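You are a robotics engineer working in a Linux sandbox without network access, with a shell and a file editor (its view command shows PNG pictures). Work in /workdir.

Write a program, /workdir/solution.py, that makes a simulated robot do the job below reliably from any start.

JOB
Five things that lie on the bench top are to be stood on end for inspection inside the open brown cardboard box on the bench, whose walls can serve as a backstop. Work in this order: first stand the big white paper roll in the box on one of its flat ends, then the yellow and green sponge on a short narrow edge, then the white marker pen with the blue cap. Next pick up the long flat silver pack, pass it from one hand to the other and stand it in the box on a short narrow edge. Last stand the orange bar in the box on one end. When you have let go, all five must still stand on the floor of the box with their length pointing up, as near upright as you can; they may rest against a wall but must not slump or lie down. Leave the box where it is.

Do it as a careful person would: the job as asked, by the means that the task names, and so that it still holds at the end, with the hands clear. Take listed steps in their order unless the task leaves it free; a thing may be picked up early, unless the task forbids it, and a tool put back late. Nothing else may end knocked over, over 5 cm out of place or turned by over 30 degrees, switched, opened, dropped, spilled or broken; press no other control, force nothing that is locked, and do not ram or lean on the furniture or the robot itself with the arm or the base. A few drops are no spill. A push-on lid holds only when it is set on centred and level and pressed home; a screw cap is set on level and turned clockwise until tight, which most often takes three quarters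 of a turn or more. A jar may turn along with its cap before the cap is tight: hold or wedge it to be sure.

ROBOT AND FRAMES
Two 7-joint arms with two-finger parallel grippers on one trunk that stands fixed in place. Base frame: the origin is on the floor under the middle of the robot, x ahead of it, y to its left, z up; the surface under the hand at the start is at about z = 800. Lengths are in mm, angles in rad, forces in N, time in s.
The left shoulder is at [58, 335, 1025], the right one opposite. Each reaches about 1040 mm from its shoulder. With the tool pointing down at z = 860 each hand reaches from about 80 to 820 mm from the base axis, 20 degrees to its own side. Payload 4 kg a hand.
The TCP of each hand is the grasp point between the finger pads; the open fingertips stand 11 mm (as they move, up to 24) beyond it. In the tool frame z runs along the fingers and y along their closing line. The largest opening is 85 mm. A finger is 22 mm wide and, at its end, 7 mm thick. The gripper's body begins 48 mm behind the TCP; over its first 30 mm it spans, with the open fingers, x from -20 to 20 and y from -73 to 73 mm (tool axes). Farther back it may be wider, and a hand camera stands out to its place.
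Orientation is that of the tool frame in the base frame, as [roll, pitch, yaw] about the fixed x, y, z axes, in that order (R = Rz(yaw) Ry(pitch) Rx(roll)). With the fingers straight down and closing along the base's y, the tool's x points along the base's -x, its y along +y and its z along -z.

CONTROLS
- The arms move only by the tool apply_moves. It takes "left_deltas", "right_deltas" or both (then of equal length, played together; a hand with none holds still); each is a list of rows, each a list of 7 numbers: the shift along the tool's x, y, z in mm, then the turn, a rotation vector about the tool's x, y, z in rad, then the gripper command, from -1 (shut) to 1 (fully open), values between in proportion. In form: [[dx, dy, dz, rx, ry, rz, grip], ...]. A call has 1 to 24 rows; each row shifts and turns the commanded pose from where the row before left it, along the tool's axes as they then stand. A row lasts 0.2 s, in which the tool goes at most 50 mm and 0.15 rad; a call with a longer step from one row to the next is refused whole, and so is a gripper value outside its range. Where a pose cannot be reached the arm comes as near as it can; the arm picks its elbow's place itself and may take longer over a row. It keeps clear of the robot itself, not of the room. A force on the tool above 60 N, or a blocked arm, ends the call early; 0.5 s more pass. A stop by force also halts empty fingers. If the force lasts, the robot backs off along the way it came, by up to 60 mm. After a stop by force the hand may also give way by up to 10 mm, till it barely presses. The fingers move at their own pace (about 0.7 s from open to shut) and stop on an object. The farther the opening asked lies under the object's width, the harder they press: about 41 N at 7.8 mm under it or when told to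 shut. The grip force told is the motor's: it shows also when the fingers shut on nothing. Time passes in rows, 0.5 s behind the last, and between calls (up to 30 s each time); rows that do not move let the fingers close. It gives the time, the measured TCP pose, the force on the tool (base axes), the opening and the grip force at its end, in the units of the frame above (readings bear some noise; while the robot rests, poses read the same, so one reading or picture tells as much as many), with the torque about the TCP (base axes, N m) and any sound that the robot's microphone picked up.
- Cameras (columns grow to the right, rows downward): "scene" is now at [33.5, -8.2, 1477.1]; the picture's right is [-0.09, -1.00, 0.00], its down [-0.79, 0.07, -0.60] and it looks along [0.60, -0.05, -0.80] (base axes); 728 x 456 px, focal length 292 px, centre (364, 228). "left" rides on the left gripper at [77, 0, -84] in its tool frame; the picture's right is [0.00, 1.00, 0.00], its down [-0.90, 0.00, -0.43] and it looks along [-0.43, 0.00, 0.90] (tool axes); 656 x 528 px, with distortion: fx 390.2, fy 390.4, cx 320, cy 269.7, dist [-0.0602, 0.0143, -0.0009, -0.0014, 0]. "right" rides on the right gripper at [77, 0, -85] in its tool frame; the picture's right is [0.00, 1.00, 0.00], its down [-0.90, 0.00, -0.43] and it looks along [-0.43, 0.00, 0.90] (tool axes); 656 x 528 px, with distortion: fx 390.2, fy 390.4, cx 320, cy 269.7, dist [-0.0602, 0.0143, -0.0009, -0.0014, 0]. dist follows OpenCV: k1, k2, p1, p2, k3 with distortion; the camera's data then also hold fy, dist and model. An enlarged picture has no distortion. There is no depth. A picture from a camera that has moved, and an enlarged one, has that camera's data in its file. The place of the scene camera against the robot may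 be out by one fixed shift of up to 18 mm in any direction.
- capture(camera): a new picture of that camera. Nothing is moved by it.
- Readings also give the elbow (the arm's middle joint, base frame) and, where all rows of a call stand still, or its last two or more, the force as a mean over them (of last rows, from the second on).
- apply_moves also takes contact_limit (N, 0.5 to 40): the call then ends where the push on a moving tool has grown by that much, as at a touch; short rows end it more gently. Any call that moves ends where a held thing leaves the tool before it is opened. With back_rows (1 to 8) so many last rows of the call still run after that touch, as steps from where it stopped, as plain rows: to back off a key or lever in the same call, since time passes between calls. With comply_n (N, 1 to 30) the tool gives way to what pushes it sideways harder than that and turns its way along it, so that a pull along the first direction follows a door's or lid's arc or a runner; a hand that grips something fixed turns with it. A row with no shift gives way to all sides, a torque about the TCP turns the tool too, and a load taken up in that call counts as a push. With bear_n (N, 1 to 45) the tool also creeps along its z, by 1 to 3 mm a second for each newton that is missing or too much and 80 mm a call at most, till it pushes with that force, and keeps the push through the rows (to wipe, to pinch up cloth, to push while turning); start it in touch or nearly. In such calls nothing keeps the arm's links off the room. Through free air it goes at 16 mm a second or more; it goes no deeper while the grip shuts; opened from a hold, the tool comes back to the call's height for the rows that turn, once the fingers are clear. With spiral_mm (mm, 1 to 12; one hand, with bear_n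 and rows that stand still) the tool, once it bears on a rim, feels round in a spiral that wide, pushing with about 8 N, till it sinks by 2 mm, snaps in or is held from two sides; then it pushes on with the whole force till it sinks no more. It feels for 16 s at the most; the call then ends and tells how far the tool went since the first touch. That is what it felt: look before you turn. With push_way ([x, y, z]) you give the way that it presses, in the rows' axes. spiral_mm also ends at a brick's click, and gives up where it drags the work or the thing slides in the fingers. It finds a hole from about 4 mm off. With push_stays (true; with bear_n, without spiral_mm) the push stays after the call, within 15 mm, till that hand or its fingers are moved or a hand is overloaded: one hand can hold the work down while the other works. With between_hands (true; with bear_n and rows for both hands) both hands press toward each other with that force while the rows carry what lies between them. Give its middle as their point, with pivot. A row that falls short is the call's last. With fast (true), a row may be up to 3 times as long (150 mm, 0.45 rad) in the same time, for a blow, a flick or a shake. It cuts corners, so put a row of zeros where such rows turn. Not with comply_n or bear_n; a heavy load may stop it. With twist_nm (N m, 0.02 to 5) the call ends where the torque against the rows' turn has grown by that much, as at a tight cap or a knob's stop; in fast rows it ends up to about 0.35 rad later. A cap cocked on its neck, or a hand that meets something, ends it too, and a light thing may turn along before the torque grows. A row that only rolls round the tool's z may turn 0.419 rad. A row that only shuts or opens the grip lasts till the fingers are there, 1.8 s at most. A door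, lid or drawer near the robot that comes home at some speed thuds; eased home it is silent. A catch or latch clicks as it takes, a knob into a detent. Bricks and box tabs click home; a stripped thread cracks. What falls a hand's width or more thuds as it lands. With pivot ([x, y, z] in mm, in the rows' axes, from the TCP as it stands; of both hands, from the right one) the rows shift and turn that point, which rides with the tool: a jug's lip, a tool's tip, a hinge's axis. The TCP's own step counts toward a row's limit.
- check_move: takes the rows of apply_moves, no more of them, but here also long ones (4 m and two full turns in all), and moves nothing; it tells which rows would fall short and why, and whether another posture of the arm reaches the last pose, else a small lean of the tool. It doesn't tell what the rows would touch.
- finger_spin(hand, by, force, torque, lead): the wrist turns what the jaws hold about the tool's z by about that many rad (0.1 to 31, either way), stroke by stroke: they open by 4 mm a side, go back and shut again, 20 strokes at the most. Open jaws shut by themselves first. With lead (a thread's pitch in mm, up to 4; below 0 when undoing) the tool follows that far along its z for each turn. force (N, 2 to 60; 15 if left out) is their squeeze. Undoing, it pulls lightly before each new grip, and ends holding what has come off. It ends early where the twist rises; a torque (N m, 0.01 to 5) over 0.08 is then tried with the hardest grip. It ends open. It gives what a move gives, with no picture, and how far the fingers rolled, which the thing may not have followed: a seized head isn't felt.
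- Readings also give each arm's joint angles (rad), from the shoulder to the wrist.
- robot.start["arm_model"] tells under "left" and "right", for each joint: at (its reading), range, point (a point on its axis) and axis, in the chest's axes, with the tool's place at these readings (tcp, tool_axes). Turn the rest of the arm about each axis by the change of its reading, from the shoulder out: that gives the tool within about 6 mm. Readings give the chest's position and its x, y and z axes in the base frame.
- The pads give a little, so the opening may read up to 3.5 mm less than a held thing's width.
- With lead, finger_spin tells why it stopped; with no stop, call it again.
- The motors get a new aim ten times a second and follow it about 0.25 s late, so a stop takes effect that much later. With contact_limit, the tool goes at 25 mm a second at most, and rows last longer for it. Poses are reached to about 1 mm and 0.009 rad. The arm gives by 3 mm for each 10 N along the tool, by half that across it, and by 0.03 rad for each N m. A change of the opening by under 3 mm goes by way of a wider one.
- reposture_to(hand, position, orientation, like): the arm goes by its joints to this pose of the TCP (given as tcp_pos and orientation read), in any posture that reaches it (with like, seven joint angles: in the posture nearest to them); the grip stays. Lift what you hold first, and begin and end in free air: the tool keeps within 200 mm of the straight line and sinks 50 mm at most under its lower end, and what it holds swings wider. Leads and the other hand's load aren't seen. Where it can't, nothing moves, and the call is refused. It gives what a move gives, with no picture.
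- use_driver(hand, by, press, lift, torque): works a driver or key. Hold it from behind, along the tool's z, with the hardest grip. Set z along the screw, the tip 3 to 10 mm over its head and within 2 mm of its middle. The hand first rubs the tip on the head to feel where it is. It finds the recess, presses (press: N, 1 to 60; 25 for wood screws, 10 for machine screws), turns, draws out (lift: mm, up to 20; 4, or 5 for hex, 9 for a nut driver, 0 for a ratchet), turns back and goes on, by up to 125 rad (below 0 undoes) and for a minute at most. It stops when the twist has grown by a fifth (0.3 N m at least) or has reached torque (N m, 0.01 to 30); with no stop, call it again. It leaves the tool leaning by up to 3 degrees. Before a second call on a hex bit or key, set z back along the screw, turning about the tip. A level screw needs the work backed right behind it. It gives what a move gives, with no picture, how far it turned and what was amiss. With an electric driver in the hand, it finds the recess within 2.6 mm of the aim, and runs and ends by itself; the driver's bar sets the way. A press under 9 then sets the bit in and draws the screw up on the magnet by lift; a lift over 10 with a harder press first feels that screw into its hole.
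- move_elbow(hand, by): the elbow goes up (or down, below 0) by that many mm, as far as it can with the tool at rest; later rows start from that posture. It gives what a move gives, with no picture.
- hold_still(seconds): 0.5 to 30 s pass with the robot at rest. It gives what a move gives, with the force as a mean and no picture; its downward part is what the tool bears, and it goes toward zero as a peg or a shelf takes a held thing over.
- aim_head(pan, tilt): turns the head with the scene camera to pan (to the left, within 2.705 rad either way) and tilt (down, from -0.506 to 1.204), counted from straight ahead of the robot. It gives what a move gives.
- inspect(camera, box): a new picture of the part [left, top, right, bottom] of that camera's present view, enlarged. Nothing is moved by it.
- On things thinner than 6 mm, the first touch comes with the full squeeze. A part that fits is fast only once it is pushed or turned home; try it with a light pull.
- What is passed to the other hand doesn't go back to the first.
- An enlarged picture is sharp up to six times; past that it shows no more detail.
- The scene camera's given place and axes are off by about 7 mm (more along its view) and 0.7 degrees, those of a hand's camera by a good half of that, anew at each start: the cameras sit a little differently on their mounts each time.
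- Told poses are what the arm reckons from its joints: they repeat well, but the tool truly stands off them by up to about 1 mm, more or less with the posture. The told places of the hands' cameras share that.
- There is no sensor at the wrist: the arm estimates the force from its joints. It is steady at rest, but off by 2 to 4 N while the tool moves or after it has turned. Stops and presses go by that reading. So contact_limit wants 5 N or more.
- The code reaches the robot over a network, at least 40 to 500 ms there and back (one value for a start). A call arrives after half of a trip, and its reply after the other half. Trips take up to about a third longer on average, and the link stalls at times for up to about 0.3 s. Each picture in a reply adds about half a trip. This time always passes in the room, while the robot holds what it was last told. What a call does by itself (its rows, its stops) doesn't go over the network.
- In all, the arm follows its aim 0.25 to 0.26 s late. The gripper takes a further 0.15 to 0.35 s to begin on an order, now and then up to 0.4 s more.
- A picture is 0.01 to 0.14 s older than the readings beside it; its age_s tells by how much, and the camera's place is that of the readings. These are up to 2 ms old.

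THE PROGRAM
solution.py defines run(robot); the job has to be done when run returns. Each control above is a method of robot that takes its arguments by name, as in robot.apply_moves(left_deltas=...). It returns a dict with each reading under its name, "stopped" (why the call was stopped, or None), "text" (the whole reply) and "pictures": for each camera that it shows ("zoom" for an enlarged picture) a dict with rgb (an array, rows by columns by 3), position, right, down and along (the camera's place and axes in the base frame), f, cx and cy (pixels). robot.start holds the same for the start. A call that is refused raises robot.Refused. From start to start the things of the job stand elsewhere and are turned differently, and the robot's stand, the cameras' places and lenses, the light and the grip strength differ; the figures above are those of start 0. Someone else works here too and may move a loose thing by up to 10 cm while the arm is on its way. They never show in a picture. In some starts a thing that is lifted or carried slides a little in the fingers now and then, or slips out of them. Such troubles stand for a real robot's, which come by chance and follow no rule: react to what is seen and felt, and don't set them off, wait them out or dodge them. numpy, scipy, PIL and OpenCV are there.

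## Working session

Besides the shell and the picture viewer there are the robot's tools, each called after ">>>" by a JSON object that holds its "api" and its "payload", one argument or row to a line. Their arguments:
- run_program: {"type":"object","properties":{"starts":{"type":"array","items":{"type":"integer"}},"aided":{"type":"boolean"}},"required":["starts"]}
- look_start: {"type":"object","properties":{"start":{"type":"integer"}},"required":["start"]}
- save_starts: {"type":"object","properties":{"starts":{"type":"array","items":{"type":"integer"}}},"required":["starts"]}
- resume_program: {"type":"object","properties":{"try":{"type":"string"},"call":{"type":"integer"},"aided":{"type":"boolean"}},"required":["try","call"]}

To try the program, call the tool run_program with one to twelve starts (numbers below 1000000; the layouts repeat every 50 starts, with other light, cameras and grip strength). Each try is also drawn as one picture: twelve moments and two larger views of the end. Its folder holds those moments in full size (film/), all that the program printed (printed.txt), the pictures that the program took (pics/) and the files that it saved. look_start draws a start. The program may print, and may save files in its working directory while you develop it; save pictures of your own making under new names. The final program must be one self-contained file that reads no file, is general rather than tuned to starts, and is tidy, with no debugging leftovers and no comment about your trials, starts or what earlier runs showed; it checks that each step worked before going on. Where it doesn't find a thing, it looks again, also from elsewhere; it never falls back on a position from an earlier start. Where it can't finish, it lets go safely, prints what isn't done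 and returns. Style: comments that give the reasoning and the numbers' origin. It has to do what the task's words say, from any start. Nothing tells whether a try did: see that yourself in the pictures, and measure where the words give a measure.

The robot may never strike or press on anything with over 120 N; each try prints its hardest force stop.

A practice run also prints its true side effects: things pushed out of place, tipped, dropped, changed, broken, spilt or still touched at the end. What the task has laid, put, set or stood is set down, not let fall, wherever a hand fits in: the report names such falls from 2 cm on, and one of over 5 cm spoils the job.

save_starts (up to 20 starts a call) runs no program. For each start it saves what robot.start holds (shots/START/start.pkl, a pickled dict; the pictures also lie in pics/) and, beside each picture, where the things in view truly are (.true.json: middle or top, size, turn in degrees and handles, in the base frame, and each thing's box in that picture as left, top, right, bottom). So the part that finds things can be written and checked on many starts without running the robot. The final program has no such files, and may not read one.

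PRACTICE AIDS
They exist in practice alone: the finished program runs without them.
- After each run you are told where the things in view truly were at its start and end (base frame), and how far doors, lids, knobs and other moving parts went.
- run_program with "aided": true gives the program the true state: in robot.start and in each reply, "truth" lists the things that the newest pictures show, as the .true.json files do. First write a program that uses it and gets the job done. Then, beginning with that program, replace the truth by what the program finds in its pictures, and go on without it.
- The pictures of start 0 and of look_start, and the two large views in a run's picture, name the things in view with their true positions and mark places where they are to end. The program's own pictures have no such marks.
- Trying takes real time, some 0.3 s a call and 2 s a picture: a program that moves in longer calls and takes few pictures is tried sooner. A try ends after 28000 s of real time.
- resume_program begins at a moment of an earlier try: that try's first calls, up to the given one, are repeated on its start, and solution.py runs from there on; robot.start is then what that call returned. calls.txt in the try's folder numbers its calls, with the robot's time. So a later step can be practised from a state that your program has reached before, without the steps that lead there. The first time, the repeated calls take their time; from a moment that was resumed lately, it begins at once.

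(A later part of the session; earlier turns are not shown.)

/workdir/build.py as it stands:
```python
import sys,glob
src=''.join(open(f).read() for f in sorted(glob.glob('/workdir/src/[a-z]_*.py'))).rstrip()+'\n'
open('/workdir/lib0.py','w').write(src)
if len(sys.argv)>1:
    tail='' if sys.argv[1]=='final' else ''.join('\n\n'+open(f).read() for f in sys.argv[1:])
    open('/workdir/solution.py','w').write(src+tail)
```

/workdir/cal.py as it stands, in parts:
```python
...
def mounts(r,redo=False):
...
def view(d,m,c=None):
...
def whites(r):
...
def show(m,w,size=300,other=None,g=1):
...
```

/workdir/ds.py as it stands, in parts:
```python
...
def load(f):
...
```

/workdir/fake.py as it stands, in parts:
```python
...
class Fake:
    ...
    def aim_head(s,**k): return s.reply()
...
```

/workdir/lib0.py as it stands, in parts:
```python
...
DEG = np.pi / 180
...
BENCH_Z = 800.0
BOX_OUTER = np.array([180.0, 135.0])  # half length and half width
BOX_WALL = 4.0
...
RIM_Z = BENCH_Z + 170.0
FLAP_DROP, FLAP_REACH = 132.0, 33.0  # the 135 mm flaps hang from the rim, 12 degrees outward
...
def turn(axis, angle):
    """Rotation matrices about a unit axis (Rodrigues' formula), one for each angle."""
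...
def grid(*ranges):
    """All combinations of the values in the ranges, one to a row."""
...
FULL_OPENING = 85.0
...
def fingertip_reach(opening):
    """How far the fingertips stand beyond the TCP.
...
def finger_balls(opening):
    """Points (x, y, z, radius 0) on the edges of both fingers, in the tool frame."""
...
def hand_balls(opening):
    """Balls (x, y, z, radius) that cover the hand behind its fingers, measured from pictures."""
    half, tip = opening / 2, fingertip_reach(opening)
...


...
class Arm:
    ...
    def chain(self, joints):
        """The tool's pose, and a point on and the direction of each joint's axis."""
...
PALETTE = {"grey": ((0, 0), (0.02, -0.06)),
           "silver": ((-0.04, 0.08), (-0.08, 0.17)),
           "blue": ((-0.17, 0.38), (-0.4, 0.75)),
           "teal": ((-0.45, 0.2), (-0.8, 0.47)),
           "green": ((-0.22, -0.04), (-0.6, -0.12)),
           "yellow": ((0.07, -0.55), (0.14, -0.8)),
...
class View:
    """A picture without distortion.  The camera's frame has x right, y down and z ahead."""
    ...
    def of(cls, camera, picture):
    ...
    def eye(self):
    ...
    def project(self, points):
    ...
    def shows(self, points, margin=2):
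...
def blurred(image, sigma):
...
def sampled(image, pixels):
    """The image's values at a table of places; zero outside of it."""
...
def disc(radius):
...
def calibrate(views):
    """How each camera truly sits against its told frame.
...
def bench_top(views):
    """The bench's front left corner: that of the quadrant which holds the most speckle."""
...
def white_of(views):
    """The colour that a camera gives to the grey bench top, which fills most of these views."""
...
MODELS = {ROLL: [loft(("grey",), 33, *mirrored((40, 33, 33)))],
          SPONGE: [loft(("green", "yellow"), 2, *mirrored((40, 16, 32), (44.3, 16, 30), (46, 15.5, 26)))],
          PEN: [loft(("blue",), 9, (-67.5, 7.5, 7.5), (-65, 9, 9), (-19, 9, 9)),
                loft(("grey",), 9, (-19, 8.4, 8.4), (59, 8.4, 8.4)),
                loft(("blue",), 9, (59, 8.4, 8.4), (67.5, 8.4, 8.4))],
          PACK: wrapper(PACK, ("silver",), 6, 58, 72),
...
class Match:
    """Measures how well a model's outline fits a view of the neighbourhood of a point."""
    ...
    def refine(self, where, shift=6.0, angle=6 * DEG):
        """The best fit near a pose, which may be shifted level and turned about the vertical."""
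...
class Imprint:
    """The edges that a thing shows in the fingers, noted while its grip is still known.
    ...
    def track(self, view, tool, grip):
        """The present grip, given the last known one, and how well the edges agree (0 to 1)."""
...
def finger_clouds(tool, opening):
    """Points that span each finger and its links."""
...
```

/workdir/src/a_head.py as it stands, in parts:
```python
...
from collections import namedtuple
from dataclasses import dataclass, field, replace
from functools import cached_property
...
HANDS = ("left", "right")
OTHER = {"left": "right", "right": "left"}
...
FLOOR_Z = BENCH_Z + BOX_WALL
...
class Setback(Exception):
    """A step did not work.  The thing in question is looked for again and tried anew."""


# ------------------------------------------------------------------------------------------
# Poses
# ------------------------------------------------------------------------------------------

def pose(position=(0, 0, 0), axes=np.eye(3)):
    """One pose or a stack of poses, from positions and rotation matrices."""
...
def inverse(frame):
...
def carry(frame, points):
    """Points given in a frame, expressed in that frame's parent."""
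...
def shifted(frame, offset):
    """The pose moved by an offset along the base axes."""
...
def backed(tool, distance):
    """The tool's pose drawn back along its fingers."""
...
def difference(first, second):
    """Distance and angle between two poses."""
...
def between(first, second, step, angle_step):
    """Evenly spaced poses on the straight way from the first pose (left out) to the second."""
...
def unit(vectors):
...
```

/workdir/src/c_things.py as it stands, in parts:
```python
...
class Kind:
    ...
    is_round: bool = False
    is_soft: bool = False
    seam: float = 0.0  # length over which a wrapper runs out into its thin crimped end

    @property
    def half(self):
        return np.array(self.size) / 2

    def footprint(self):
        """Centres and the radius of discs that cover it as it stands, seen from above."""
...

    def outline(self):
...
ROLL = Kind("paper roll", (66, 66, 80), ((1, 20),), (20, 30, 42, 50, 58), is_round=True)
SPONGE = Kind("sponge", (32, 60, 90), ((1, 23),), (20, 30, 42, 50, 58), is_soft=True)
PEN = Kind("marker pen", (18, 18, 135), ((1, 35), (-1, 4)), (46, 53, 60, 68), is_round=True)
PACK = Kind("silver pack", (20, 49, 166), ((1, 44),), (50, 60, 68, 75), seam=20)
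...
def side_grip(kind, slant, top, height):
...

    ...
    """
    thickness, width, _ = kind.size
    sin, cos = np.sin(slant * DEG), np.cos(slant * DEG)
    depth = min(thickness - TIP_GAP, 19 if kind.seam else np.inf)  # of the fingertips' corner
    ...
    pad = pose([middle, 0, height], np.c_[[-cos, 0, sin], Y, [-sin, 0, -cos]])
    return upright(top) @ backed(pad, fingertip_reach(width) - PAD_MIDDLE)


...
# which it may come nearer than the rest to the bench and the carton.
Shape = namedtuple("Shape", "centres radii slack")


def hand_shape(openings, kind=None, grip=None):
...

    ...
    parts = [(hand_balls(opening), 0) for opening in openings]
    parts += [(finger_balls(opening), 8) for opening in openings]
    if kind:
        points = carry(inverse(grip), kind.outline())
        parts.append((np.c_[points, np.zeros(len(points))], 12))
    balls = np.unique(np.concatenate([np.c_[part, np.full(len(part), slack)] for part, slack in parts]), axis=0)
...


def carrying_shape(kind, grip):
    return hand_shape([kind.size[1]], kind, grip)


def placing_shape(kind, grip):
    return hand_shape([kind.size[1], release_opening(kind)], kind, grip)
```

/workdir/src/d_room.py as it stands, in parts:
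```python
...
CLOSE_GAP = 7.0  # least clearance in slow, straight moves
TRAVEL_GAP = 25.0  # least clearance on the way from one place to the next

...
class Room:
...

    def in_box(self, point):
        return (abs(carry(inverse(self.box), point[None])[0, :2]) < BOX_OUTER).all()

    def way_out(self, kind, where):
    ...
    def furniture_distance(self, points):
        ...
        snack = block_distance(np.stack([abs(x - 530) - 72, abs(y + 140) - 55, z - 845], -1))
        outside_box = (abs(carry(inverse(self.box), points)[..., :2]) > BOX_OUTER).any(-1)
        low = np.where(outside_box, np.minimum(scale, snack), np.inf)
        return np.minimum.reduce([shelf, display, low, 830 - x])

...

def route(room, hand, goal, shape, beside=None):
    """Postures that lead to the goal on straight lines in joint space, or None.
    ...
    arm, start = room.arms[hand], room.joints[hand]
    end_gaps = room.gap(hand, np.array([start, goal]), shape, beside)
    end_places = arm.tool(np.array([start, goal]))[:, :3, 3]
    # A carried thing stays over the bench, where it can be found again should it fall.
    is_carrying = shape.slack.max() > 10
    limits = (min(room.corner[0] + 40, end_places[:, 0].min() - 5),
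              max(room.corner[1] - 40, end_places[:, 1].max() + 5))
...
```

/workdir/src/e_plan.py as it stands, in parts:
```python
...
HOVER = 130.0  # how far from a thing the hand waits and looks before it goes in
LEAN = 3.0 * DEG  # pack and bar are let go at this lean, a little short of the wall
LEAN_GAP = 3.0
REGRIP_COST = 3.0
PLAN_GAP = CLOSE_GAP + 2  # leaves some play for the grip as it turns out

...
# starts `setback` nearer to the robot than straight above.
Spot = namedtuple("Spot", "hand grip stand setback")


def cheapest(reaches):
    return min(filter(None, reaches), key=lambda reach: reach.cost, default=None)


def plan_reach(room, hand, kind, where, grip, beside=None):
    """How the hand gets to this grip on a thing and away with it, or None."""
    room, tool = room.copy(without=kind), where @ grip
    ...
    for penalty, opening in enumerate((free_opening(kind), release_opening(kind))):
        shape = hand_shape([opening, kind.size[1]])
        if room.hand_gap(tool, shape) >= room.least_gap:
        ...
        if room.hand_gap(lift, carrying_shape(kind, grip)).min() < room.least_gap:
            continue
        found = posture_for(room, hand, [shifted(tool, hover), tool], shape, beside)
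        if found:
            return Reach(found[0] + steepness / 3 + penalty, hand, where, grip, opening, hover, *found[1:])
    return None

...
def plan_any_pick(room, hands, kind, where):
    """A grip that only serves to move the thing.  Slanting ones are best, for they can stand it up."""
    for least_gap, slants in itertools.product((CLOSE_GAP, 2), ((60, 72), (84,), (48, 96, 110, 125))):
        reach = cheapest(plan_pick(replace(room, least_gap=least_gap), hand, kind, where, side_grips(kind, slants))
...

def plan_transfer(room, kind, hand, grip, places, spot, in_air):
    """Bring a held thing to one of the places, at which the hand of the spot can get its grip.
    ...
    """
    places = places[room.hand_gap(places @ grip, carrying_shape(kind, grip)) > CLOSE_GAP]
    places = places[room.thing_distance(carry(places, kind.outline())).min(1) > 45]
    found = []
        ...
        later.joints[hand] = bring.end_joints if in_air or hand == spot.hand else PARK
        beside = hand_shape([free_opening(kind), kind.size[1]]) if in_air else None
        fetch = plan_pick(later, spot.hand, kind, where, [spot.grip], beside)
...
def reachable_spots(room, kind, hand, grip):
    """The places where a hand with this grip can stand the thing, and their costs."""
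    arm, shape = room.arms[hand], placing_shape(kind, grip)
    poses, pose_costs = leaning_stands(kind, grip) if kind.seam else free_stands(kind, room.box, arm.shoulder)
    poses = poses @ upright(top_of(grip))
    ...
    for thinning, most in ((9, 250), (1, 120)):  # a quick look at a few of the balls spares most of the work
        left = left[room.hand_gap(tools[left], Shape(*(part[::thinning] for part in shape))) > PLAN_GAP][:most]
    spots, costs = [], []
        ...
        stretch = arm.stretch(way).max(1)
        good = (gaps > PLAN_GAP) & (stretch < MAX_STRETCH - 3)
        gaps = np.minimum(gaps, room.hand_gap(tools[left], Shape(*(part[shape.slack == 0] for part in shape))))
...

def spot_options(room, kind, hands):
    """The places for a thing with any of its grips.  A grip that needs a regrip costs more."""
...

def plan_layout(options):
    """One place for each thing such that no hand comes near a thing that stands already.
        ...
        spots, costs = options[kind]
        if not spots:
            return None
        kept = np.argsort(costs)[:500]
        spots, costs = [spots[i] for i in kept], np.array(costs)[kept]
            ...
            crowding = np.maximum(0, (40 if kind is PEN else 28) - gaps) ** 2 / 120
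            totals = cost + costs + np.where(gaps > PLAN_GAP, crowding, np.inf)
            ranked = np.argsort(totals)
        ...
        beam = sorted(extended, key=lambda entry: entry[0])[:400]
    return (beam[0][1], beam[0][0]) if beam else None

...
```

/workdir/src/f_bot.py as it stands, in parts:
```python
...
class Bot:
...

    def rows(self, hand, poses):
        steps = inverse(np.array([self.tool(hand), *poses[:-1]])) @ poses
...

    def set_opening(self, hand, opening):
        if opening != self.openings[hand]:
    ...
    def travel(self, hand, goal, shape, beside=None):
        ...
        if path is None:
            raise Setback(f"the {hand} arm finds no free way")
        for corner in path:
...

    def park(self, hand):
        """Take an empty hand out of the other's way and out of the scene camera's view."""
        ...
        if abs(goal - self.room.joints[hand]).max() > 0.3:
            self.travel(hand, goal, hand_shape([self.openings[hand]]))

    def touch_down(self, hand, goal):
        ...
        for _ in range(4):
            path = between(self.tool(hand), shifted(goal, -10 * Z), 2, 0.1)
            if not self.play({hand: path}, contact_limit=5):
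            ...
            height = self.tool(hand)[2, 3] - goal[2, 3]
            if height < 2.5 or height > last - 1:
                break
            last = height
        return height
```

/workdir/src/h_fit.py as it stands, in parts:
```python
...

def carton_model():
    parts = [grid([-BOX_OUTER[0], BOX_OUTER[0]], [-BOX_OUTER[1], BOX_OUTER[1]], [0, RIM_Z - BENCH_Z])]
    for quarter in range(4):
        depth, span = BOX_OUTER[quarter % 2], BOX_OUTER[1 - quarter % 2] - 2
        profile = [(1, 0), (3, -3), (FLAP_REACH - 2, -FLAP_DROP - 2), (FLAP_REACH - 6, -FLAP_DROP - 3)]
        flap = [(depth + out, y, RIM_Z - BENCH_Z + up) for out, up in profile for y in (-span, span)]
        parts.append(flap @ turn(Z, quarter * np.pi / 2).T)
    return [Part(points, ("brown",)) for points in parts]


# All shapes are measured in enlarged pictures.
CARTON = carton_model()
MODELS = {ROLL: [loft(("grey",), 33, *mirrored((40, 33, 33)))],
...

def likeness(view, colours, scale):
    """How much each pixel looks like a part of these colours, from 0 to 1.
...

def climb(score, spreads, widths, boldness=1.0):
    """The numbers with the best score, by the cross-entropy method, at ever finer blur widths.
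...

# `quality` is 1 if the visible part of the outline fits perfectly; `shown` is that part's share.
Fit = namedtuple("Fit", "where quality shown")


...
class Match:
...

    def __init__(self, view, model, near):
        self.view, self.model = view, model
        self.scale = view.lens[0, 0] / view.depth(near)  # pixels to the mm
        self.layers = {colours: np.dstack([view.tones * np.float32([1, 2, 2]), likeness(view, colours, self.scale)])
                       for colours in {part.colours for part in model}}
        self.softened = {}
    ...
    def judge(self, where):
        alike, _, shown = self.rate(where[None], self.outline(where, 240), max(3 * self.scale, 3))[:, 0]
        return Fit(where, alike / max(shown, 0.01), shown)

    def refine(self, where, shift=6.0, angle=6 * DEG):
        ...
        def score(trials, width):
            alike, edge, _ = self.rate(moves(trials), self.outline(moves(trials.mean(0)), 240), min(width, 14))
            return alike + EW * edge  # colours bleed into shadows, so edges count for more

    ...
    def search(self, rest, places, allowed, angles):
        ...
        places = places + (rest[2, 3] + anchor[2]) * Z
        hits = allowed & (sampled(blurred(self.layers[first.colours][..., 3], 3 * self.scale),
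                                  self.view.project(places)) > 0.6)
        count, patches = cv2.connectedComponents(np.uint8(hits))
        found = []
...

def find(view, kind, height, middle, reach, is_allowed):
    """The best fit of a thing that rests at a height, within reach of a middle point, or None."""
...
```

```bash
cd /workdir && cp -r src src_v1 && python3 - <<'EOF'
import re
def sub(f,a,b,n=1):
    s=open(f).read(); assert s.count(a)>=1,(f,a); open(f,'w').write(s.replace(a,b) if n==0 else s.replace(a,b,n))
h='src/h_fit.py'
sub(h,'''    parts = [grid([-BOX_OUTER[0], BOX_OUTER[0]], [-BOX_OUTER[1], BOX_OUTER[1]], [0, RIM_Z - BENCH_Z])]
    for quarter in range(4):
        depth, span = BOX_OUTER[quarter % 2], BOX_OUTER[1 - quarter % 2] - 2
        profile = [(1, 0), (3, -3), (FLAP_REACH - 2, -FLAP_DROP - 2), (FLAP_REACH - 6, -FLAP_DROP - 3)]
        flap = [(depth + out, y, RIM_Z - BENCH_Z + up) for out, up in profile for y in (-span, span)]
        parts.append(flap @ turn(Z, quarter * np.pi / 2).T)
    return [Part(points, ("brown",)) for points in parts]
''','''    """Points that span each of the carton's walls, and each of its flaps."""
    walls, flaps, rim = [], [], RIM_Z - BENCH_Z
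    profile = [(3, rim), (-1, rim - 3), (FLAP_REACH - 2, rim - FLAP_DROP + 2), (FLAP_REACH - 6, rim - FLAP_DROP + 1)]
    for quarter in range(4):
        depth, span, swing = BOX_OUTER[quarter % 2], BOX_OUTER[1 - quarter % 2], turn(Z, quarter * np.pi / 2)
        walls.append(grid([depth - BOX_WALL, depth], [-span, span], [0, rim + 1]) @ swing.T)
        flaps.append([(depth + out, y, z) for out, z in profile for y in (5 - span, span - 5)] @ swing.T)
    return walls, flaps
''')
sub(h,'def carton_model():','def carton_panels():')
sub(h,'CARTON = carton_model()','''WALLS, FLAPS = carton_panels()
CARTON = [Part(points, ("brown",)) for points in (np.concatenate(WALLS), *FLAPS)]''')
s=open(h).read()
a=s.index('def likeness('); b=s.index('def climb(')
s=s[:a]+'''def likeness(view, colours, scale, in_box):
    """How much each pixel looks like a part of these colours, from 0 to 1.

    In the carton's brown light colours fade, but whatever is not brown there is a thing.  On the
    bench, white things are told by having no specks, which darken it by about a seventh.
    """
    def has(*names):
        return np.isin(view.colours, [list(PALETTE).index(name) for name in names]).astype(np.float32)

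    if "grey" in colours and not in_box:
        brightness = blurred(view.tones[..., 0], max(0.8, 0.4 * scale))
        specks = cv2.morphologyEx(brightness, cv2.MORPH_BLACKHAT, disc(3 * scale))
        return has("grey") * np.clip(1.3 - blurred(np.minimum(specks, 0.15), 1.5 * scale) / 0.05, 0, 1)
    wanted = cv2.morphologyEx(1 - has("brown") if in_box else has(*colours), cv2.MORPH_OPEN, disc(1))
    if "orange" in colours and not in_box:  # in the shade and under its print the bar looks brown
        wanted = np.maximum(wanted, cv2.dilate(wanted, disc(10 * scale)) * (1 - has("grey", "silver")))
    return cv2.morphologyEx(wanted, cv2.MORPH_CLOSE, disc(4 * scale if "orange" in colours else 2.5 * scale))


'''+s[b:]
s=s.replace('EW=2\n','').replace('EW * edge','2 * edge')
s=s.replace('''    def __init__(self, view, model, near):
        self.view, self.model = view, model
        self.scale = view.lens[0, 0] / view.depth(near)  # pixels to the mm
        self.layers = {colours: np.dstack([view.tones * np.float32([1, 2, 2]), likeness(view, colours, self.scale)])
                       for colours in {part.colours for part in model}}''','''    def __init__(self, view, model, near, in_box=False):
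        self.view, self.model = view, model
        self.scale = view.lens[0, 0] / max(view.depth(near), 100)  # pixels to the mm
        tones = view.tones * np.float32([1, 2, 2])  # a change of tint tells more than one of light
        self.layers = {colours: np.dstack([tones, likeness(view, colours, self.scale, in_box)])
                       for colours in {part.colours for part in model}}''')
s=s.replace('''        hits = allowed & (sampled(blurred(self.layers[first.colours][..., 3], 3 * self.scale),
                                  self.view.project(places)) > 0.6)
''','''        pixels = self.view.project(places)
        hits = (allowed & (sampled(blurred(self.layers[first.colours][..., 3], 3 * self.scale), pixels) > 0.6)
                & (sampled(self.view.free_depth, pixels) > self.view.depth(places)))
''')
s=s.replace('''# `quality` is 1 if the visible part of the outline fits perfectly; `shown` is that part's share.
Fit = namedtuple("Fit", "where quality shown")
''','''# `score` is 1 for an outline that fits perfectly and is nearly all in view.
Fit = namedtuple("Fit", "score where")


def best_fit(fits):
    return max(fits, key=lambda fit: fit.score, default=Fit(0, None))
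''')
s=s.replace('''        return Fit(where, alike / max(shown, 0.01), shown)''','''        return Fit(alike / max(shown, 0.6), where)  # an outline that is mostly hidden proves little''')
a=s.index('def find(view')
s=s[:a]+'''def find(match, kind, places, allowed):
    """The best fit of a thing that rests in any way at the allowed places of a level grid."""
    fits = []
    for number, rest in enumerate(rests(kind)):
        is_disc = kind.is_round and abs(rest[2, 2]) > 0.9
        angles = np.arange(1 if is_disc else 36 if kind is PEN else 18) * 10 * DEG
        doubt = 0.06 if number else 0  # an unusual rest needs more proof
        fits += [Fit(score - doubt, where) for score, where in match.search(rest, places, allowed, angles)]
    return best_fit(fits)


def level_grid(region, height, step):
    """A table of places at a height, over a region given by its least and greatest corner."""
    xs, ys = (np.arange(low, high, step) for low, high in np.transpose(region)[:2])
    return grid(xs, ys, [height]).reshape(len(xs), len(ys), 3)
'''
open(h,'w').write(s)

c='src/c_things.py'
sub(c,'    is_soft: bool = False\n','    give: float = 0.0  # by how much the fingers squeeze a soft thing to hold it\n')
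sub(c,'''    def footprint(self):''','''    @property
    def held_width(self):
        return self.size[1] - self.give

    def footprint(self):''')
sub(c,'''SPONGE = Kind("sponge", (32, 60, 90), ((1, 23),), (20, 30, 42, 50, 58), is_soft=True)''','''SPONGE = Kind("sponge", (32, 64, 92), ((1, 23),), (20, 30, 42, 50, 58), give=19)''')
sub(c,'((1, 35), (-1, 4)), (46, 53, 60, 68)','((1, 35), (-1, 4)), (53, 60, 68)')
sub(c,'''    thickness, width, _ = kind.size
    sin, cos''','''    thickness = kind.size[0]
    sin, cos''')
sub(c,'fingertip_reach(width) - PAD_MIDDLE','fingertip_reach(kind.held_width) - PAD_MIDDLE')
sub(c,'''    return hand_shape([kind.size[1]], kind, grip)''','''    return hand_shape([kind.held_width], kind, grip)''')
sub(c,'hand_shape([kind.size[1], release_opening(kind)]','hand_shape([kind.held_width, release_opening(kind)]')
EOF
python3 - <<'EOF'
import pickle,numpy as np
A=[]
for n in range(60):
    d=pickle.load(open(f'/workdir/shots/{n}/start.pkl','rb')); A.append([*d['left_tcp_pos'],*d['right_tcp_pos'],d['left_joint angles'][6],d['right_joint angles'][6],np.linalg.norm(np.subtract(d['left_tcp_pos'],d['right_tcp_pos']))])
A=np.array(A); np.set_printoptions(precision=1,suppress=True); print(A.min(0)); print(A.max(0))
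EOF
cat t3.py | head -20
```

```text
[ 366.9   82.5 1043.3  362.9 -348.7 1045.9    2.2   -2.7  286.3]
[ 509.9  329.7 1148.7  506.   -29.3 1151.3    2.9    2.7  504.2]
import pickle,sys,time
from lib0 import *
import truth
NAMES={ROLL:'till roll',SPONGE:'sponge',PEN:'marker pen',PACK:'dried fish pack',BAR:'crisp bar'}
def mkroom(s):
    d=pickle.load(open(f'shots/{s}/start.pkl','rb')); T=truth.load(s); b=truth.boxpose(T)
    arms={h:Arm(d,h) for h in HANDS}
    park=np.array([0,-.45,0,2.1,0,1.49,0])
    room=Room(arms,{h:park for h in HANDS})
    room.box=pose([*b[0],800],turn(Z,b[1]*DEG))
    off=np.array(T['dried fish pack']['centre'][:2])-[470,-150]
    room.corner=np.array([320,490])+off
    for k,n in NAMES.items():
        t=T[n]; y=truth.yawof(t)+(90 if k in(PACK,BAR) else 180); a=turn(Z,y*DEG)@X
        c=np.array(t['centre'],float)

        room.things[k]=pose(c,np.c_[Z,np.cross(a,Z),a])
    return room
if __name__=='__main__':
  for s in map(int,sys.argv[1:]) if len(sys.argv)>1 else range(50):
```

```bash
cd /workdir && cat > src/i_eyes.py <<'EOF'
# ------------------------------------------------------------------------------------------
# Looking
# ------------------------------------------------------------------------------------------

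# Blocks of space that the scene camera's enlargements show: left and right bench, and the back.
TILES = np.array([[(240, -30, BENCH_Z), (780, 600, BENCH_Z)], [(240, -560, BENCH_Z), (780, 70, BENCH_Z)],
                  [(600, -420, BENCH_Z), (1050, 330, RIM_Z)]])
HEAD_TILT = 0.83  # has the bench's front edge and the carton's far rim in view
SEEN, SURE = 0.42, 0.6  # scores: wrong fits stay under the first, and right ones mostly pass the second
SEARCH_ORDER = (SPONGE, BAR, PACK, PEN, ROLL)  # the plainest last, when the others can be ruled out


def around(point, reach):
    return point + np.array([[-reach], [reach]])


def ball_cloud(centres, radii):
    """Points whose hull covers the balls."""
    ways = unit(grid(*[(-1, 0, 1)] * 3))
    return (centres[:, None] + 1.1 * radii[:, None, None] * ways).reshape(-1, 3)


class Eyes:
    """Keeps the room's carton and things in line with what the cameras show."""

    def __init__(self, bot):
        self.bot, self.room = bot, bot.room
        self.mounts, self.whites = {}, {}
        self.overview = None
        self.imprint = None

    def picture(self, camera):
        return View.of(camera, self.bot.robot.capture(camera=camera)["pictures"][camera])

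    def enlargement(self, region):
        pixels = self.overview.project(grid(*np.transpose(region)))
        box = np.clip(np.r_[pixels.min(0), pixels.max(0)], 0, self.overview.image.shape[1::-1] * 2)
        reply = self.bot.robot.inspect(camera="scene", box=box.astype(int).tolist())
        return View.of("scene", reply["pictures"]["zoom"])

    def corrected(self, view):
        """A view that was just taken, from the camera's true place, with the robot as it is in the way."""
        blockers = ()
        for hand in HANDS:
            if view.camera == "scene":
                centres, radii = self.room.arm_balls(hand, self.room.joints[hand])
                links = (slice(1, 7), slice(6, 13), slice(12, None))  # upper arm, forearm, hand
                blockers += tuple(ball_cloud(centres[link], radii[link]) for link in links)
            else:
                blockers += finger_clouds(self.bot.tool(hand), self.bot.width(hand))
        return replace(view, frame=view.frame @ self.mounts[view.camera], white=self.whites[view.camera],
                       blockers=blockers)

    def survey(self):
        """Calibrate the cameras while the hands move out of the way, and find the bench."""
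        bot, arms = self.bot, self.room.arms
        views = [View.of(hand, bot.robot.start["pictures"][hand]) for hand in HANDS]
        bot.note(bot.robot.aim_head(pan=0, tilt=HEAD_TILT))
        for _ in range(2):  # two quarter turns of the wrists, toward the middle of their range
            if not views[2:]:
                rolls = {hand: -1.6 * np.sign(self.room.joints[hand][6]) * np.eye(7)[6] for hand in HANDS}
            bot.together({hand: arms[hand].tool(self.room.joints[hand] + rolls[hand]) for hand in HANDS})
            views += [self.picture(hand) for hand in HANDS]
        bot.together({hand: arms[hand].tool(np.r_[PARK[:6], -2]) for hand in HANDS})
        views += [self.picture(hand) for hand in HANDS]
        self.overview = self.picture("scene")
        views += [self.enlargement(region) for region in TILES]
        self.mounts = calibrate(views)
        self.whites = {camera: white_of([view for view in views if view.camera == camera]) for camera in self.mounts}
        self.room.corner = bench_top([self.corrected(view) for view in views[-3:-1]])

    def check_carton(self, tolerance=0.0):
        """Measure the carton's pose.  Returns whether it is off the known one by more than the tolerance."""
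        known = self.room.box
        for view in (self.enlargement(region) for region in (TILES[2], around(TILES[2].mean(0), 450))):
            match = Match(self.corrected(view), CARTON, TILES[2].mean(0))
            fit = Fit(0, None) if known is None else match.refine(known, angle=1.5 * DEG)
            if fit.score < SURE:
                places = level_grid(around(TILES[2].mean(0), 450), BENCH_Z, 15)
                fit = best_fit([fit, *match.search(np.eye(4), places, True, np.arange(0, 180, 6) * DEG)])
            if fit.score > SEEN:
                break
        else:
            if known is None:
                raise Setback("the carton is not to be seen")
            return False
        if known is None:
            self.room.box = fit.where
            return True
        where = min(fit.where @ pose(axes=turn(Z, [0, np.pi])), key=lambda where: difference(where, known)[1])
        distance, angle = difference(where, known)
        if distance + angle * BOX_OUTER[0] <= tolerance:
            return False
        for kind in self.room.boxed():
            self.room.things[kind] = where @ inverse(known) @ self.room.things[kind]
        self.room.box = where
        return True

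    def fit(self, view, kind, region, in_box, expected=None):
        """The best fit of a thing in a region of the bench or of the carton's floor."""
        room = self.room.copy(without=kind)
        clouds = [carry(room.box, points) for points in WALLS + FLAPS]
        clouds += [carry(where, other.outline()) for other, where in room.things.items()]
        view = replace(view, blockers=(*view.blockers, *clouds))
        places = level_grid(region, FLOOR_Z if in_box else BENCH_Z, 6)
        match = Match(view, MODELS[kind], places.mean((0, 1)), in_box)
        fit = Fit(0, None)
        if expected is not None and room.in_box(expected[:3, 3]) == in_box and view.shows(expected[:3, 3]):
            fit = match.refine(expected)
        allowed = ((room.in_box(places) == in_box) & (places[..., 0] > room.corner[0] - 10)
                   & (room.furniture_distance(places + 10 * Z) > 0))
        other = find(match, kind, places, allowed)
        return other if other.score > fit.score + 0.1 else fit  # it is likelier to have stayed

    def seek(self, kinds, sights):
        """Look for things in one sight after another.  Returns those that were not seen.

        A sight is a view, the region to search in it, and whether that is inside the carton.
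        """
        scores = dict.fromkeys(kinds, SEEN)
        known = dict(self.room.things)
        for sight in sights:
            for kind in [kind for kind in SEARCH_ORDER if scores.get(kind, SURE) < SURE]:
                fit = self.fit(sight[0], kind, *sight[1:], known.get(kind))
                if fit.score > scores[kind]:
                    scores[kind], self.room.things[kind] = fit
            if min(scores.values()) > SEEN and (sight[0].camera != "scene" or min(scores.values()) > SURE):
                break
        return [kind for kind in kinds if scores[kind] == SEEN]

    def scene_sights(self):
        return ((self.corrected(self.enlargement(region)), region, False) for region in TILES)

    def hand_sights(self, targets, in_box):
        """Sights from a hand that goes to look down on each of the targets in turn."""
        for target in targets:
            for hand in sorted(HANDS, key=lambda hand: np.linalg.norm(self.room.arms[hand].shoulder - target)):
                self.bot.park(OTHER[hand])
                joints = plan_look(self.room, hand, target)
                if joints is not None:
                    self.bot.set_opening(hand, FULL_OPENING)
                    self.bot.travel(hand, joints, hand_shape([FULL_OPENING]))
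                    yield self.corrected(self.picture(hand)), around(target, 260), in_box
                    break

    def carton_sights(self):
        corners = [(0, 0), (-100, -70), (100, 70), (-100, 70), (100, -70)]
        return self.hand_sights(carry(self.room.box, np.c_[corners, np.full(5, BOX_WALL)]), True)

    def look_round(self, kind):
        """Look at the carton and at all that is on the bench.  The given thing has to turn up."""
        for hand in HANDS:
            self.bot.park(hand)
        self.check_carton()
        boxed = self.room.boxed()
        if kind not in boxed and kind not in self.seek([other for other in ORDER if other not in boxed],
                                                       self.scene_sights()):
            return
        if kind not in self.seek({kind, *boxed}, self.carton_sights()):
            return
        # The carton hides the bench behind it from the scene camera.
        behind = [self.room.box[:3, 3] + (100, side * 270, 0) for side in (-1, 1)]
        front = [np.array([self.room.corner[0] + 200, y, BENCH_Z]) for y in (-350, 0, 350)]
        if self.seek([kind], itertools.chain(self.scene_sights(), self.hand_sights(behind + front, False))):
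            self.room.things.pop(kind, None)
            raise DeadEnd("it is nowhere to be seen")

    def follow(self, kind, hand, expected):
        """The exact pose of a thing that the hand is about to grip."""
        middle = expected[:3, 3]
        fit = self.fit(self.corrected(self.picture(hand)), kind, around(middle, 110), self.room.in_box(middle), expected)
        if fit.score < SEEN:
            raise Setback("it is no longer where it was seen")
        self.room.things[kind] = where = min(symmetries(kind, fit.where),
                                             key=lambda where: difference(where, expected)[1])
        distance, angle = difference(where, expected)
        if distance > 20 or angle > 16 * DEG:
            raise Setback(f"it is {distance:.0f} mm and {angle / DEG:.0f} degrees off where it was seen")
        return where

    def note_grip(self, kind, hand, grip):
        self.imprint = Imprint(self.corrected(self.picture(hand)), kind, self.bot.tool(hand), grip)

    def present_grip(self, hand, grip):
        """The grip as it is now: a carried thing may slide in the fingers."""
        return self.imprint.track(self.corrected(self.picture(hand)), self.bot.tool(hand), grip)

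    def check_placed(self, kind, hand):
        """See where a thing has ended up that the hand, now above the carton, has let go in it."""
        here = self.corrected(self.picture(hand)), around(self.room.box[:3, 3], 230), True
        if self.seek([kind], itertools.chain([here], self.carton_sights())):
            del self.room.things[kind]
            raise Setback("it is not to be seen in the carton")
EOF
cat > src/m_job.py <<'EOF'
# ------------------------------------------------------------------------------------------
# The job
# ------------------------------------------------------------------------------------------

PATIENCE = 24  # steps that one thing may take; it needs two to five if nothing goes wrong


class Job:
    def __init__(self, robot):
        self.bot = Bot(robot)
        self.room = self.bot.room
        self.eyes = Eyes(self.bot)
        self.layout = {}  # the spot planned for each thing
        self.hold = None
        self.pack_hand = None  # the hand that the pack has been passed to
        self.placed = set()  # the things last let go at their spots
        self.patience = dict.fromkeys(ORDER, PATIENCE)

    def stands(self, kind):
        return kind in self.placed and kind in self.room.boxed() and abs(self.room.things[kind][2, 2]) > 0.9

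    def next_kind(self):
        if self.hold:
            return self.hold.kind
        return next((kind for kind in ORDER if not self.stands(kind) and self.patience[kind] > 0), None)

    def run(self):
        """Work through the things, then look them over; what has fallen meanwhile is stood up again."""
        try:
            self.eyes.survey()
            while self.next_kind():
                while self.next_kind():
                    self.step(self.next_kind())
                self.placed -= set(self.eyes.seek(ORDER, self.eyes.carton_sights()))
        except Setback as setback:
            print(f"Stopped: {setback}")
        for hand in HANDS:
            with suppress(Setback):
                self.bot.park(hand)
        undone = [kind.name for kind in ORDER if not self.stands(kind)]
        print(f"Not seen standing in the carton: {', '.join(undone)}" if undone else "All five stand in the carton.")

    def step(self, kind):
        """Take the next step with a thing.  After a setback, go on from the state that it leaves."""
        self.patience[kind] -= 1
        try:
            if not self.hold:
                self.fetch(kind)
            elif self.patience[kind] < 0:
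                self.give_up()
            elif kind is PACK and not self.pack_hand:
                self.pass_over()
            elif self.hold.suits(self.spot_for(kind)):
                self.put_in_box(self.layout[kind])
            else:
                self.put_on_bench(self.layout[kind])
        except Setback as setback:
            print(f"{kind.name}: {setback}")
            if isinstance(setback, DeadEnd):  # plan anew, and accept less clearance
                self.layout, self.room.least_gap = {}, TIGHT_GAP
                self.patience[kind] -= 4
            if self.hold and not self.still_holds():
                self.hold = None
        if self.stands(kind):
            self.room.least_gap = CLOSE_GAP

    def hands_for(self, kind):
        return [self.pack_hand] if kind is PACK and self.pack_hand else HANDS

    def spot_for(self, kind):
        """The thing's spot.  If it has none, plan for all that are left, or else for it alone."""
        if kind not in self.layout:
            hold = self.hold if kind is not PACK or self.pack_hand else None
            options = {later: spot_options(self.room, later, self.hands_for(later), hold if later is kind else None)
                       for later in ORDER[ORDER.index(kind):] if not self.stands(later)}
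            self.layout = plan_layout(options, self.room.least_gap)
            if not self.layout and self.room.least_gap == TIGHT_GAP:
                self.layout = plan_layout({kind: options[kind]}, TIGHT_GAP)
        if not self.layout:
            raise DeadEnd("there is no room for it in the carton")
        return self.layout[kind]

    def fetch(self, kind):
        """Pick a thing up: with the grip that stands it in the carton if possible, else with any."""
        bot, room = self.bot, self.room
        self.placed.discard(kind)
        self.eyes.look_round(kind)
        where, spot = room.things[kind], self.spot_for(kind)
        if kind is PACK and not self.pack_hand:
            reach = plan_any_pick(room, [OTHER[spot.hand]], kind, where) or plan_any_pick(room, HANDS, kind, where)
        else:
            reach = (plan_pick(room, spot.hand, kind, where, [spot.grip])
                     or plan_any_pick(room, self.hands_for(kind), kind, where))
        if not reach:
            raise DeadEnd("no hand can grip it where it is")
        self.take(kind, reach, lambda where: self.eyes.follow(kind, reach.hand, where))
        tool = bot.tool(reach.hand)
        drawn = shifted(tool, room.way_out(kind, tool @ inverse(reach.grip)))
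        try:
            bot.glide(reach.hand, drawn, shifted(drawn, reach.hover), step=20)
        except Setback:
            bot.glide(reach.hand, shifted(drawn, reach.hover))
            raise
        self.check_hold()

    def take(self, kind, reach, locate, beside=None):
        """Go to a thing and grip it.  `locate` tells its pose, first from afar and then from nearby."""
        bot, hand = self.bot, reach.hand
        bot.set_opening(hand, reach.opening)
        bot.travel(hand, reach.joints, hand_shape([reach.opening]), beside)
        waiting = bot.tool(hand)
        try:
            where = locate(reach.where)
            bot.glide(hand, shifted(where @ reach.grip, 45 * unit(reach.hover)))
            where = locate(where)
            bot.glide(hand, where @ reach.grip, step=5, contact_limit=15)
            bot.set_opening(hand, kind.held_width if kind.give else 0)
            if not bot.grips(hand, kind):
                raise Setback(f"the fingers closed to {bot.width(hand):.0f} mm")
        except Setback:
            bot.set_opening(hand, reach.opening)
            bot.glide(hand, waiting)
            raise
        # The pads have centred and squared the thing; along them it is still where it was.
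        grip = pose((inverse(where) @ bot.tool(hand))[:3, 3] * [1, 0, 1], reach.grip[:3, :3])
        self.hold = Hold(kind, hand, grip)
        self.room.things.pop(kind, None)
        self.eyes.note_grip(*self.hold)

    def still_holds(self):
        return self.bot.grips(self.hold.hand, self.hold.kind)

    def check_hold(self):
        """Make sure that the thing is still held and see how.  Returns its pose."""
        if not self.still_holds():
            raise Setback("it has slipped out of the fingers")
        _, hand, grip = self.hold
        self.hold = self.hold._replace(grip=self.eyes.present_grip(hand, grip)[0])
        return self.bot.tool(hand) @ inverse(self.hold.grip)

    def pass_over(self):
        """Hold the pack out a little above the bench and take it with the other hand."""
        bot, (kind, giver, grip) = self.bot, self.hold
        if self.spot_for(kind).hand == giver:
            self.layout = plan_layout({kind: spot_options(self.room, kind, [OTHER[giver]])}, self.room.least_gap)
        spot = self.spot_for(kind)
        bot.park(spot.hand)
        found = plan_transfer(self.room, self.hold, air_places(self.room, giver), spot, in_air=True)
        if not found:
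            raise DeadEnd("the hands find no place to meet")
        bring, fetch = found
        bot.travel(giver, bring.joints, carrying_shape(kind, grip))
        self.check_hold()
        bot.glide(giver, bring.where @ self.hold.grip)
        self.take(kind, fetch, lambda where: min(symmetries(kind, self.check_hold()),
                                                 key=lambda variant: difference(variant, where)[1]),
                  beside=carrying_shape(kind, self.hold.grip))
        self.pack_hand = spot.hand
        bot.set_opening(giver, bring.opening)
        bot.glide(giver, shifted(bot.tool(giver), bring.hover))
        bot.park(giver, beside=carrying_shape(kind, self.hold.grip))
        bot.glide(spot.hand, shifted(bot.tool(spot.hand), 60 * Z))
        self.check_hold()

    def set_down(self, where, opening):
        """Lower the held thing to a pose and let go, once it is seen to be true to that pose."""
        bot, (kind, hand, _) = self.bot, self.hold
        most_tilt = (4 if kind in (ROLL, SPONGE) else 1.5) * DEG  # the pen topples at 7 degrees

        def is_true():
            error = inverse(self.check_hold()) @ shifted(where, (bot.tool(hand) - goal)[2, 3] * Z)
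            return np.linalg.norm(error[:3, 3]) < 4 and np.arccos(min(error[2, 2], 1)) < most_tilt

        for _ in range(5):
            goal = where @ self.hold.grip
            if self.room.hand_gap(goal, placing_shape(kind, self.hold.grip)) < TIGHT_GAP:
                raise DeadEnd("as it now sits in the fingers, the hand has no room")
            bot.glide(hand, shifted(goal, 12 * Z), step=8)
            if not is_true():
                continue
            if kind.give:  # too soft to be felt
                bot.glide(hand, shifted(goal, -1.5 * Z), step=3)
            else:
                bot.touch_down(hand, goal)
            if is_true():
                self.room.things[kind], self.hold = where, None
                bot.set_opening(hand, opening)
                return
            bot.glide(hand, shifted(bot.tool(hand), 12 * Z), step=8)
        raise Setback("it does not stay put in the fingers")

    def put_in_box(self, spot):
        bot, room, (kind, hand, grip) = self.bot, self.room, self.hold
        bot.park(OTHER[hand], beside=carrying_shape(kind, grip))
        goal = room.box @ spot.stand @ grip
        entry, halfway = way_in(goal, spot.setback)
        found = posture_for(room, hand, [entry, halfway, goal], placing_shape(kind, grip))
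        if not found:
            raise DeadEnd("its spot in the carton is out of reach")
        bot.travel(hand, found[1], carrying_shape(kind, grip))
        self.check_hold()
        distance, angle = difference(grip, self.hold.grip)
        if self.eyes.check_carton(tolerance=8) or distance > 5 or angle > 2.5 * DEG:
            return  # the way in is planned again in the next step
        try:
            bot.glide(hand, halfway, step=20)
            self.check_hold()
            self.set_down(room.box @ spot.stand, release_opening(kind))
        finally:
            bot.glide(hand, backed(bot.tool(hand), min(15, difference(bot.tool(hand), halfway)[0])), halfway, step=12)
            bot.glide(hand, entry)
        self.placed.add(kind)
        self.eyes.check_placed(kind, hand)
        if not self.stands(kind):
            raise DeadEnd("it has fallen over")

    def put_on_bench(self, spot=None):
        """Set the held thing down; if a spot is given, so that it can be gripped as that needs."""
        bot, (kind, hand, grip) = self.bot, self.hold
        bot.park(OTHER[hand], beside=carrying_shape(kind, grip))
        for standing in (False,) if kind.seam else (False, True):
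            found = plan_transfer(self.room, self.hold, bench_places(self.room, kind, grip, standing), spot)
            if found:
                break
        else:
            raise DeadEnd("there is no place to set it down")
        bring = found[0]
        bot.travel(hand, bring.joints, carrying_shape(kind, grip))
        self.check_hold()
        try:
            self.set_down(bring.where, bring.opening)
        finally:
            bot.glide(hand, shifted(bot.tool(hand), bring.hover))

    def give_up(self):
        """Get rid of the held thing without dropping it: at a free place, or else straight below."""
        bot, hand = self.bot, self.hold.hand
        with suppress(Setback):
            self.put_on_bench()
        if self.hold:
            self.hold, above = None, bot.tool(hand)
            with suppress(Setback):
                bot.glide(hand, shifted(above, (BENCH_Z - above[2, 3]) * Z), step=5, contact_limit=6)
            bot.set_opening(hand, FULL_OPENING)
            bot.glide(hand, above)


def run(robot):
    Job(robot).run()
EOF
python3 - <<'EOF'
def sub(f,a,b):
    s=open(f).read(); assert s.count(a)==1,(f,a,s.count(a)); open(f,'w').write(s.replace(a,b))
a='src/a_head.py'
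sub(a,'from dataclasses','from contextlib import suppress\nfrom dataclasses')
sub(a,'''and tried anew."""
''','''and tried anew."""


class DeadEnd(Setback):
    """A setback after which the same plan would fail again."""
''')
d='src/d_room.py'
sub(d,'TRAVEL_GAP = 25.0','TIGHT_GAP = 2.0  # the same, where nothing else is left\nTRAVEL_GAP = 25.0')
sub(d,'''    def in_box(self, point):
        return (abs(carry(inverse(self.box), point[None])[0, :2]) < BOX_OUTER).all()
''','''    def in_box(self, points):
        return (abs((points - self.box[:3, 3]) @ self.box[:3, :2]) < BOX_OUTER).all(-1)

    def boxed(self):
        return [kind for kind, where in self.things.items() if self.in_box(where[:3, 3])]
''')
sub(d,'''        outside_box = (abs(carry(inverse(self.box), points)[..., :2]) > BOX_OUTER).any(-1)
        low = np.where(outside_box, np.minimum(scale, snack), np.inf)
''','''        low = np.where(self.in_box(points), np.inf, np.minimum(scale, snack))
''')
sub(d,'''    end_gaps = room.gap(hand, np.array([start, goal]), shape, beside)
    end_places = arm.tool(np.array([start, goal]))[:, :3, 3]
    # A carried thing stays over the bench, where it can be found again should it fall.
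    is_carrying = shape.slack.max() > 10
''','''    is_carrying, shape = shape.slack.max() == HELD_SLACK, shape._replace(slack=0)
    end_gaps = room.gap(hand, np.array([start, goal]), shape, beside)
    # A carried thing stays over the bench, where it can be found again should it fall.
    end_places = arm.tool(np.array([start, goal]))[:, :3, 3]
''')
sub(d,'''def route(room''','''def plan_look(room, hand, target):
    """A posture in which the hand's camera looks down on a point as steeply as can be, or None."""
    heading = np.arctan2(*(target - room.arms[hand].shoulder)[1::-1])
    aim = pose([-95, 0, 276])  # in the tool frame, 400 mm along the camera's axis
    for slant, swing in grid([25, 40, 55, 70], [0, -35, 35]) * DEG:
        tool = pose(target, turn(Z, heading + swing) @ turn(Y, -slant)) @ HALF_TURN @ inverse(aim)
        found = posture_for(replace(room, least_gap=TRAVEL_GAP), hand, [tool], hand_shape([FULL_OPENING]))
        if found:
            return found[1]
    return None


def route(room''')
c='src/c_things.py'
sub(c,'''Shape = namedtuple("Shape", "centres radii slack")
''','''Shape = namedtuple("Shape", "centres radii slack")
FINGER_SLACK, HELD_SLACK = 8, 12
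''')
sub(c,'(finger_balls(opening), 8)','(finger_balls(opening), FINGER_SLACK)')
sub(c,'np.zeros(len(points))], 12))','np.zeros(len(points))], HELD_SLACK))')
e='src/e_plan.py'
sub(e,'LEAN = 3.0 * DEG','LEAN = 4.0 * DEG')
sub(e,'PLAN_GAP = CLOSE_GAP + 2  # leaves some play for the grip as it turns out','PLAY = 2.0  # clearance that is planned on top, for the grip as it turns out')
sub(e,'''Spot = namedtuple("Spot", "hand grip stand setback")
''','''Spot = namedtuple("Spot", "hand grip stand setback")


class Hold(namedtuple("Hold", "kind hand grip")):
    def suits(self, spot):
        """Whether this is the spot's grip, but for what a thing may slide."""
        distance, angle = difference(spot.grip, self.grip)
        return spot.hand == self.hand and distance < 20 and angle < 11 * DEG
''')
sub(e,'hand_shape([opening, kind.size[1]])','hand_shape([opening, kind.held_width])')
sub(e,'(CLOSE_GAP, 2), ((60','(CLOSE_GAP, TIGHT_GAP), ((60')
sub(e,'''def plan_transfer(room, kind, hand, grip, places, spot, in_air):''','''def plan_transfer(room, hold, places, spot, in_air=False):''')
sub(e,'''    places = places[room.hand_gap(places @ grip, carrying_shape(kind, grip)) > CLOSE_GAP]
''','''    kind, hand, grip = hold
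    places = places[room.hand_gap(places @ grip, carrying_shape(kind, grip)) > room.least_gap]
''')
sub(e,'''            continue
        later = room.copy()
''','''            continue
        if not spot:
            return bring, None
        later = room.copy()
''')
sub(e,'[free_opening(kind), kind.size[1]]','[bring.opening, kind.held_width]')
sub(e,'''    arm, shape = room.arms[hand], placing_shape(kind, grip)
''','''    arm, shape, least_gap = room.arms[hand], placing_shape(kind, grip), room.least_gap + PLAY
''')
sub(e,'''        left = left[room.hand_gap(tools[left], Shape(*(part[::thinning] for part in shape))) > PLAN_GAP][:most]''','''        left = left[room.hand_gap(tools[left], Shape(*(part[::thinning] for part in shape))) > least_gap][:most]''')
sub(e,'good = (gaps > PLAN_GAP)','good = (gaps > least_gap)')
s=open(e).read(); i=s.index('def spot_options'); j=s.index('def plan_layout')
open(e,'w').write(s[:i]+'''def spot_options(room, kind, hands, hold=None):
    """The places for a thing with any of its grips, and their costs.

    A grip that needs a regrip costs more.  So does a steep one on a slender thing, because the
    hand's camera then sees it end on and can hardly tell how it leans.
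    """
    options = [], []
    offers = list(itertools.product(hands, side_grips(kind, kind.slants))) + ([hold[1:]] if hold else [])
    for hand, grip in offers:
        spots, costs = reachable_spots(room.copy(without=kind), kind, hand, grip)
        if not spots:
            continue
        if hold:
            is_direct = grip is hold.grip
        else:
            is_direct = kind is PACK or kind not in room.things or plan_pick(room, hand, kind, room.things[kind], [grip])
        steepness = 0 if kind in (ROLL, SPONGE) else max(0, 60 - np.arccos(abs(grip[2, 2])) / DEG)
        options[0].extend(spots)
        options[1].extend(cost + (0 if is_direct else REGRIP_COST) + steepness / 4 for cost in costs)
    return options


'''+s[j:])
sub(e,'def plan_layout(options):','def plan_layout(options, least_gap):')
sub(e,'''        if not spots:
            return None
        kept''','''        if not spots:
            return {}
        kept''')
sub(e,'gaps > PLAN_GAP, crowding','gaps > least_gap + PLAY, crowding')
sub(e,'    return (beam[0][1], beam[0][0]) if beam else None','    return beam[0][1] if beam else {}')
f='src/f_bot.py'
sub(f,'''    def rows(self''','''    def grips(self, hand, kind):
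        """Whether the fingers press on something as wide as this thing.  Each pad gives by 2 mm."""
        return abs(self.width(hand) - kind.held_width) < 5 and self.reading[f"{hand}_grasp_force"] > 1.5

    def rows(self''')
sub(f,'''    def set_opening(''','''    def together(self, goals):
        """Move both hands at once, each on a straight line to its goal."""
        paths = {hand: between(self.tool(hand), goal, 30, 0.13) for hand, goal in goals.items()}
        count = max(map(len, paths.values()))
        if self.play({hand: path[np.minimum(np.arange(count), len(path) - 1)] for hand, path in paths.items()}):
            raise Setback(f"the hands were stopped: {self.reading['stopped']}")

    def set_opening(''')
sub(f,'def park(self, hand):','def park(self, hand, beside=None):')
sub(f,'hand_shape([self.openings[hand]]))','hand_shape([self.openings[hand]]), beside)')
sub(f,'shifted(goal, -10 * Z)','shifted(goal, -15 * Z)')
sub(f,'''            last = height
        return height
''','''            last = height
''')
sub(f,'''            if height < 2.5 or height > last - 1:
                break''','''            if height < 2.5 or height > last - 1:
                return''')
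sub(f,'raise Setback(f"the {hand} arm finds no free way")','raise DeadEnd(f"the {hand} arm finds no free way")')
i='src/i_eyes.py'
sub(i,'''        for _ in range(2):  # two quarter turns of the wrists, toward the middle of their range
            if not views[2:]:
                rolls = {hand: -1.6 * np.sign(self.room.joints[hand][6]) * np.eye(7)[6] for hand in HANDS}
''','''        rolls = {hand: -1.6 * np.sign(self.room.joints[hand][6]) * np.eye(7)[6] for hand in HANDS}
        for _ in range(2):  # two quarter turns of the wrists, through the middle of their range
''')
EOF
python3 build.py && python3 -c "import lib0" && python3 - <<'EOF'
import pickle,numpy as np
for n in range(60):
    d=pickle.load(open(f'/workdir/shots/{n}/start.pkl','rb'))
    if d['right_joint angles'][6]<0: print(n,np.round(d['right_joint angles'],2),d['right_orientation'])
EOF
```

```text
5 [ 0.76  0.44  1.23  1.51 -0.42  1.48 -2.66] [3.141, 0.002, 3.142]
```

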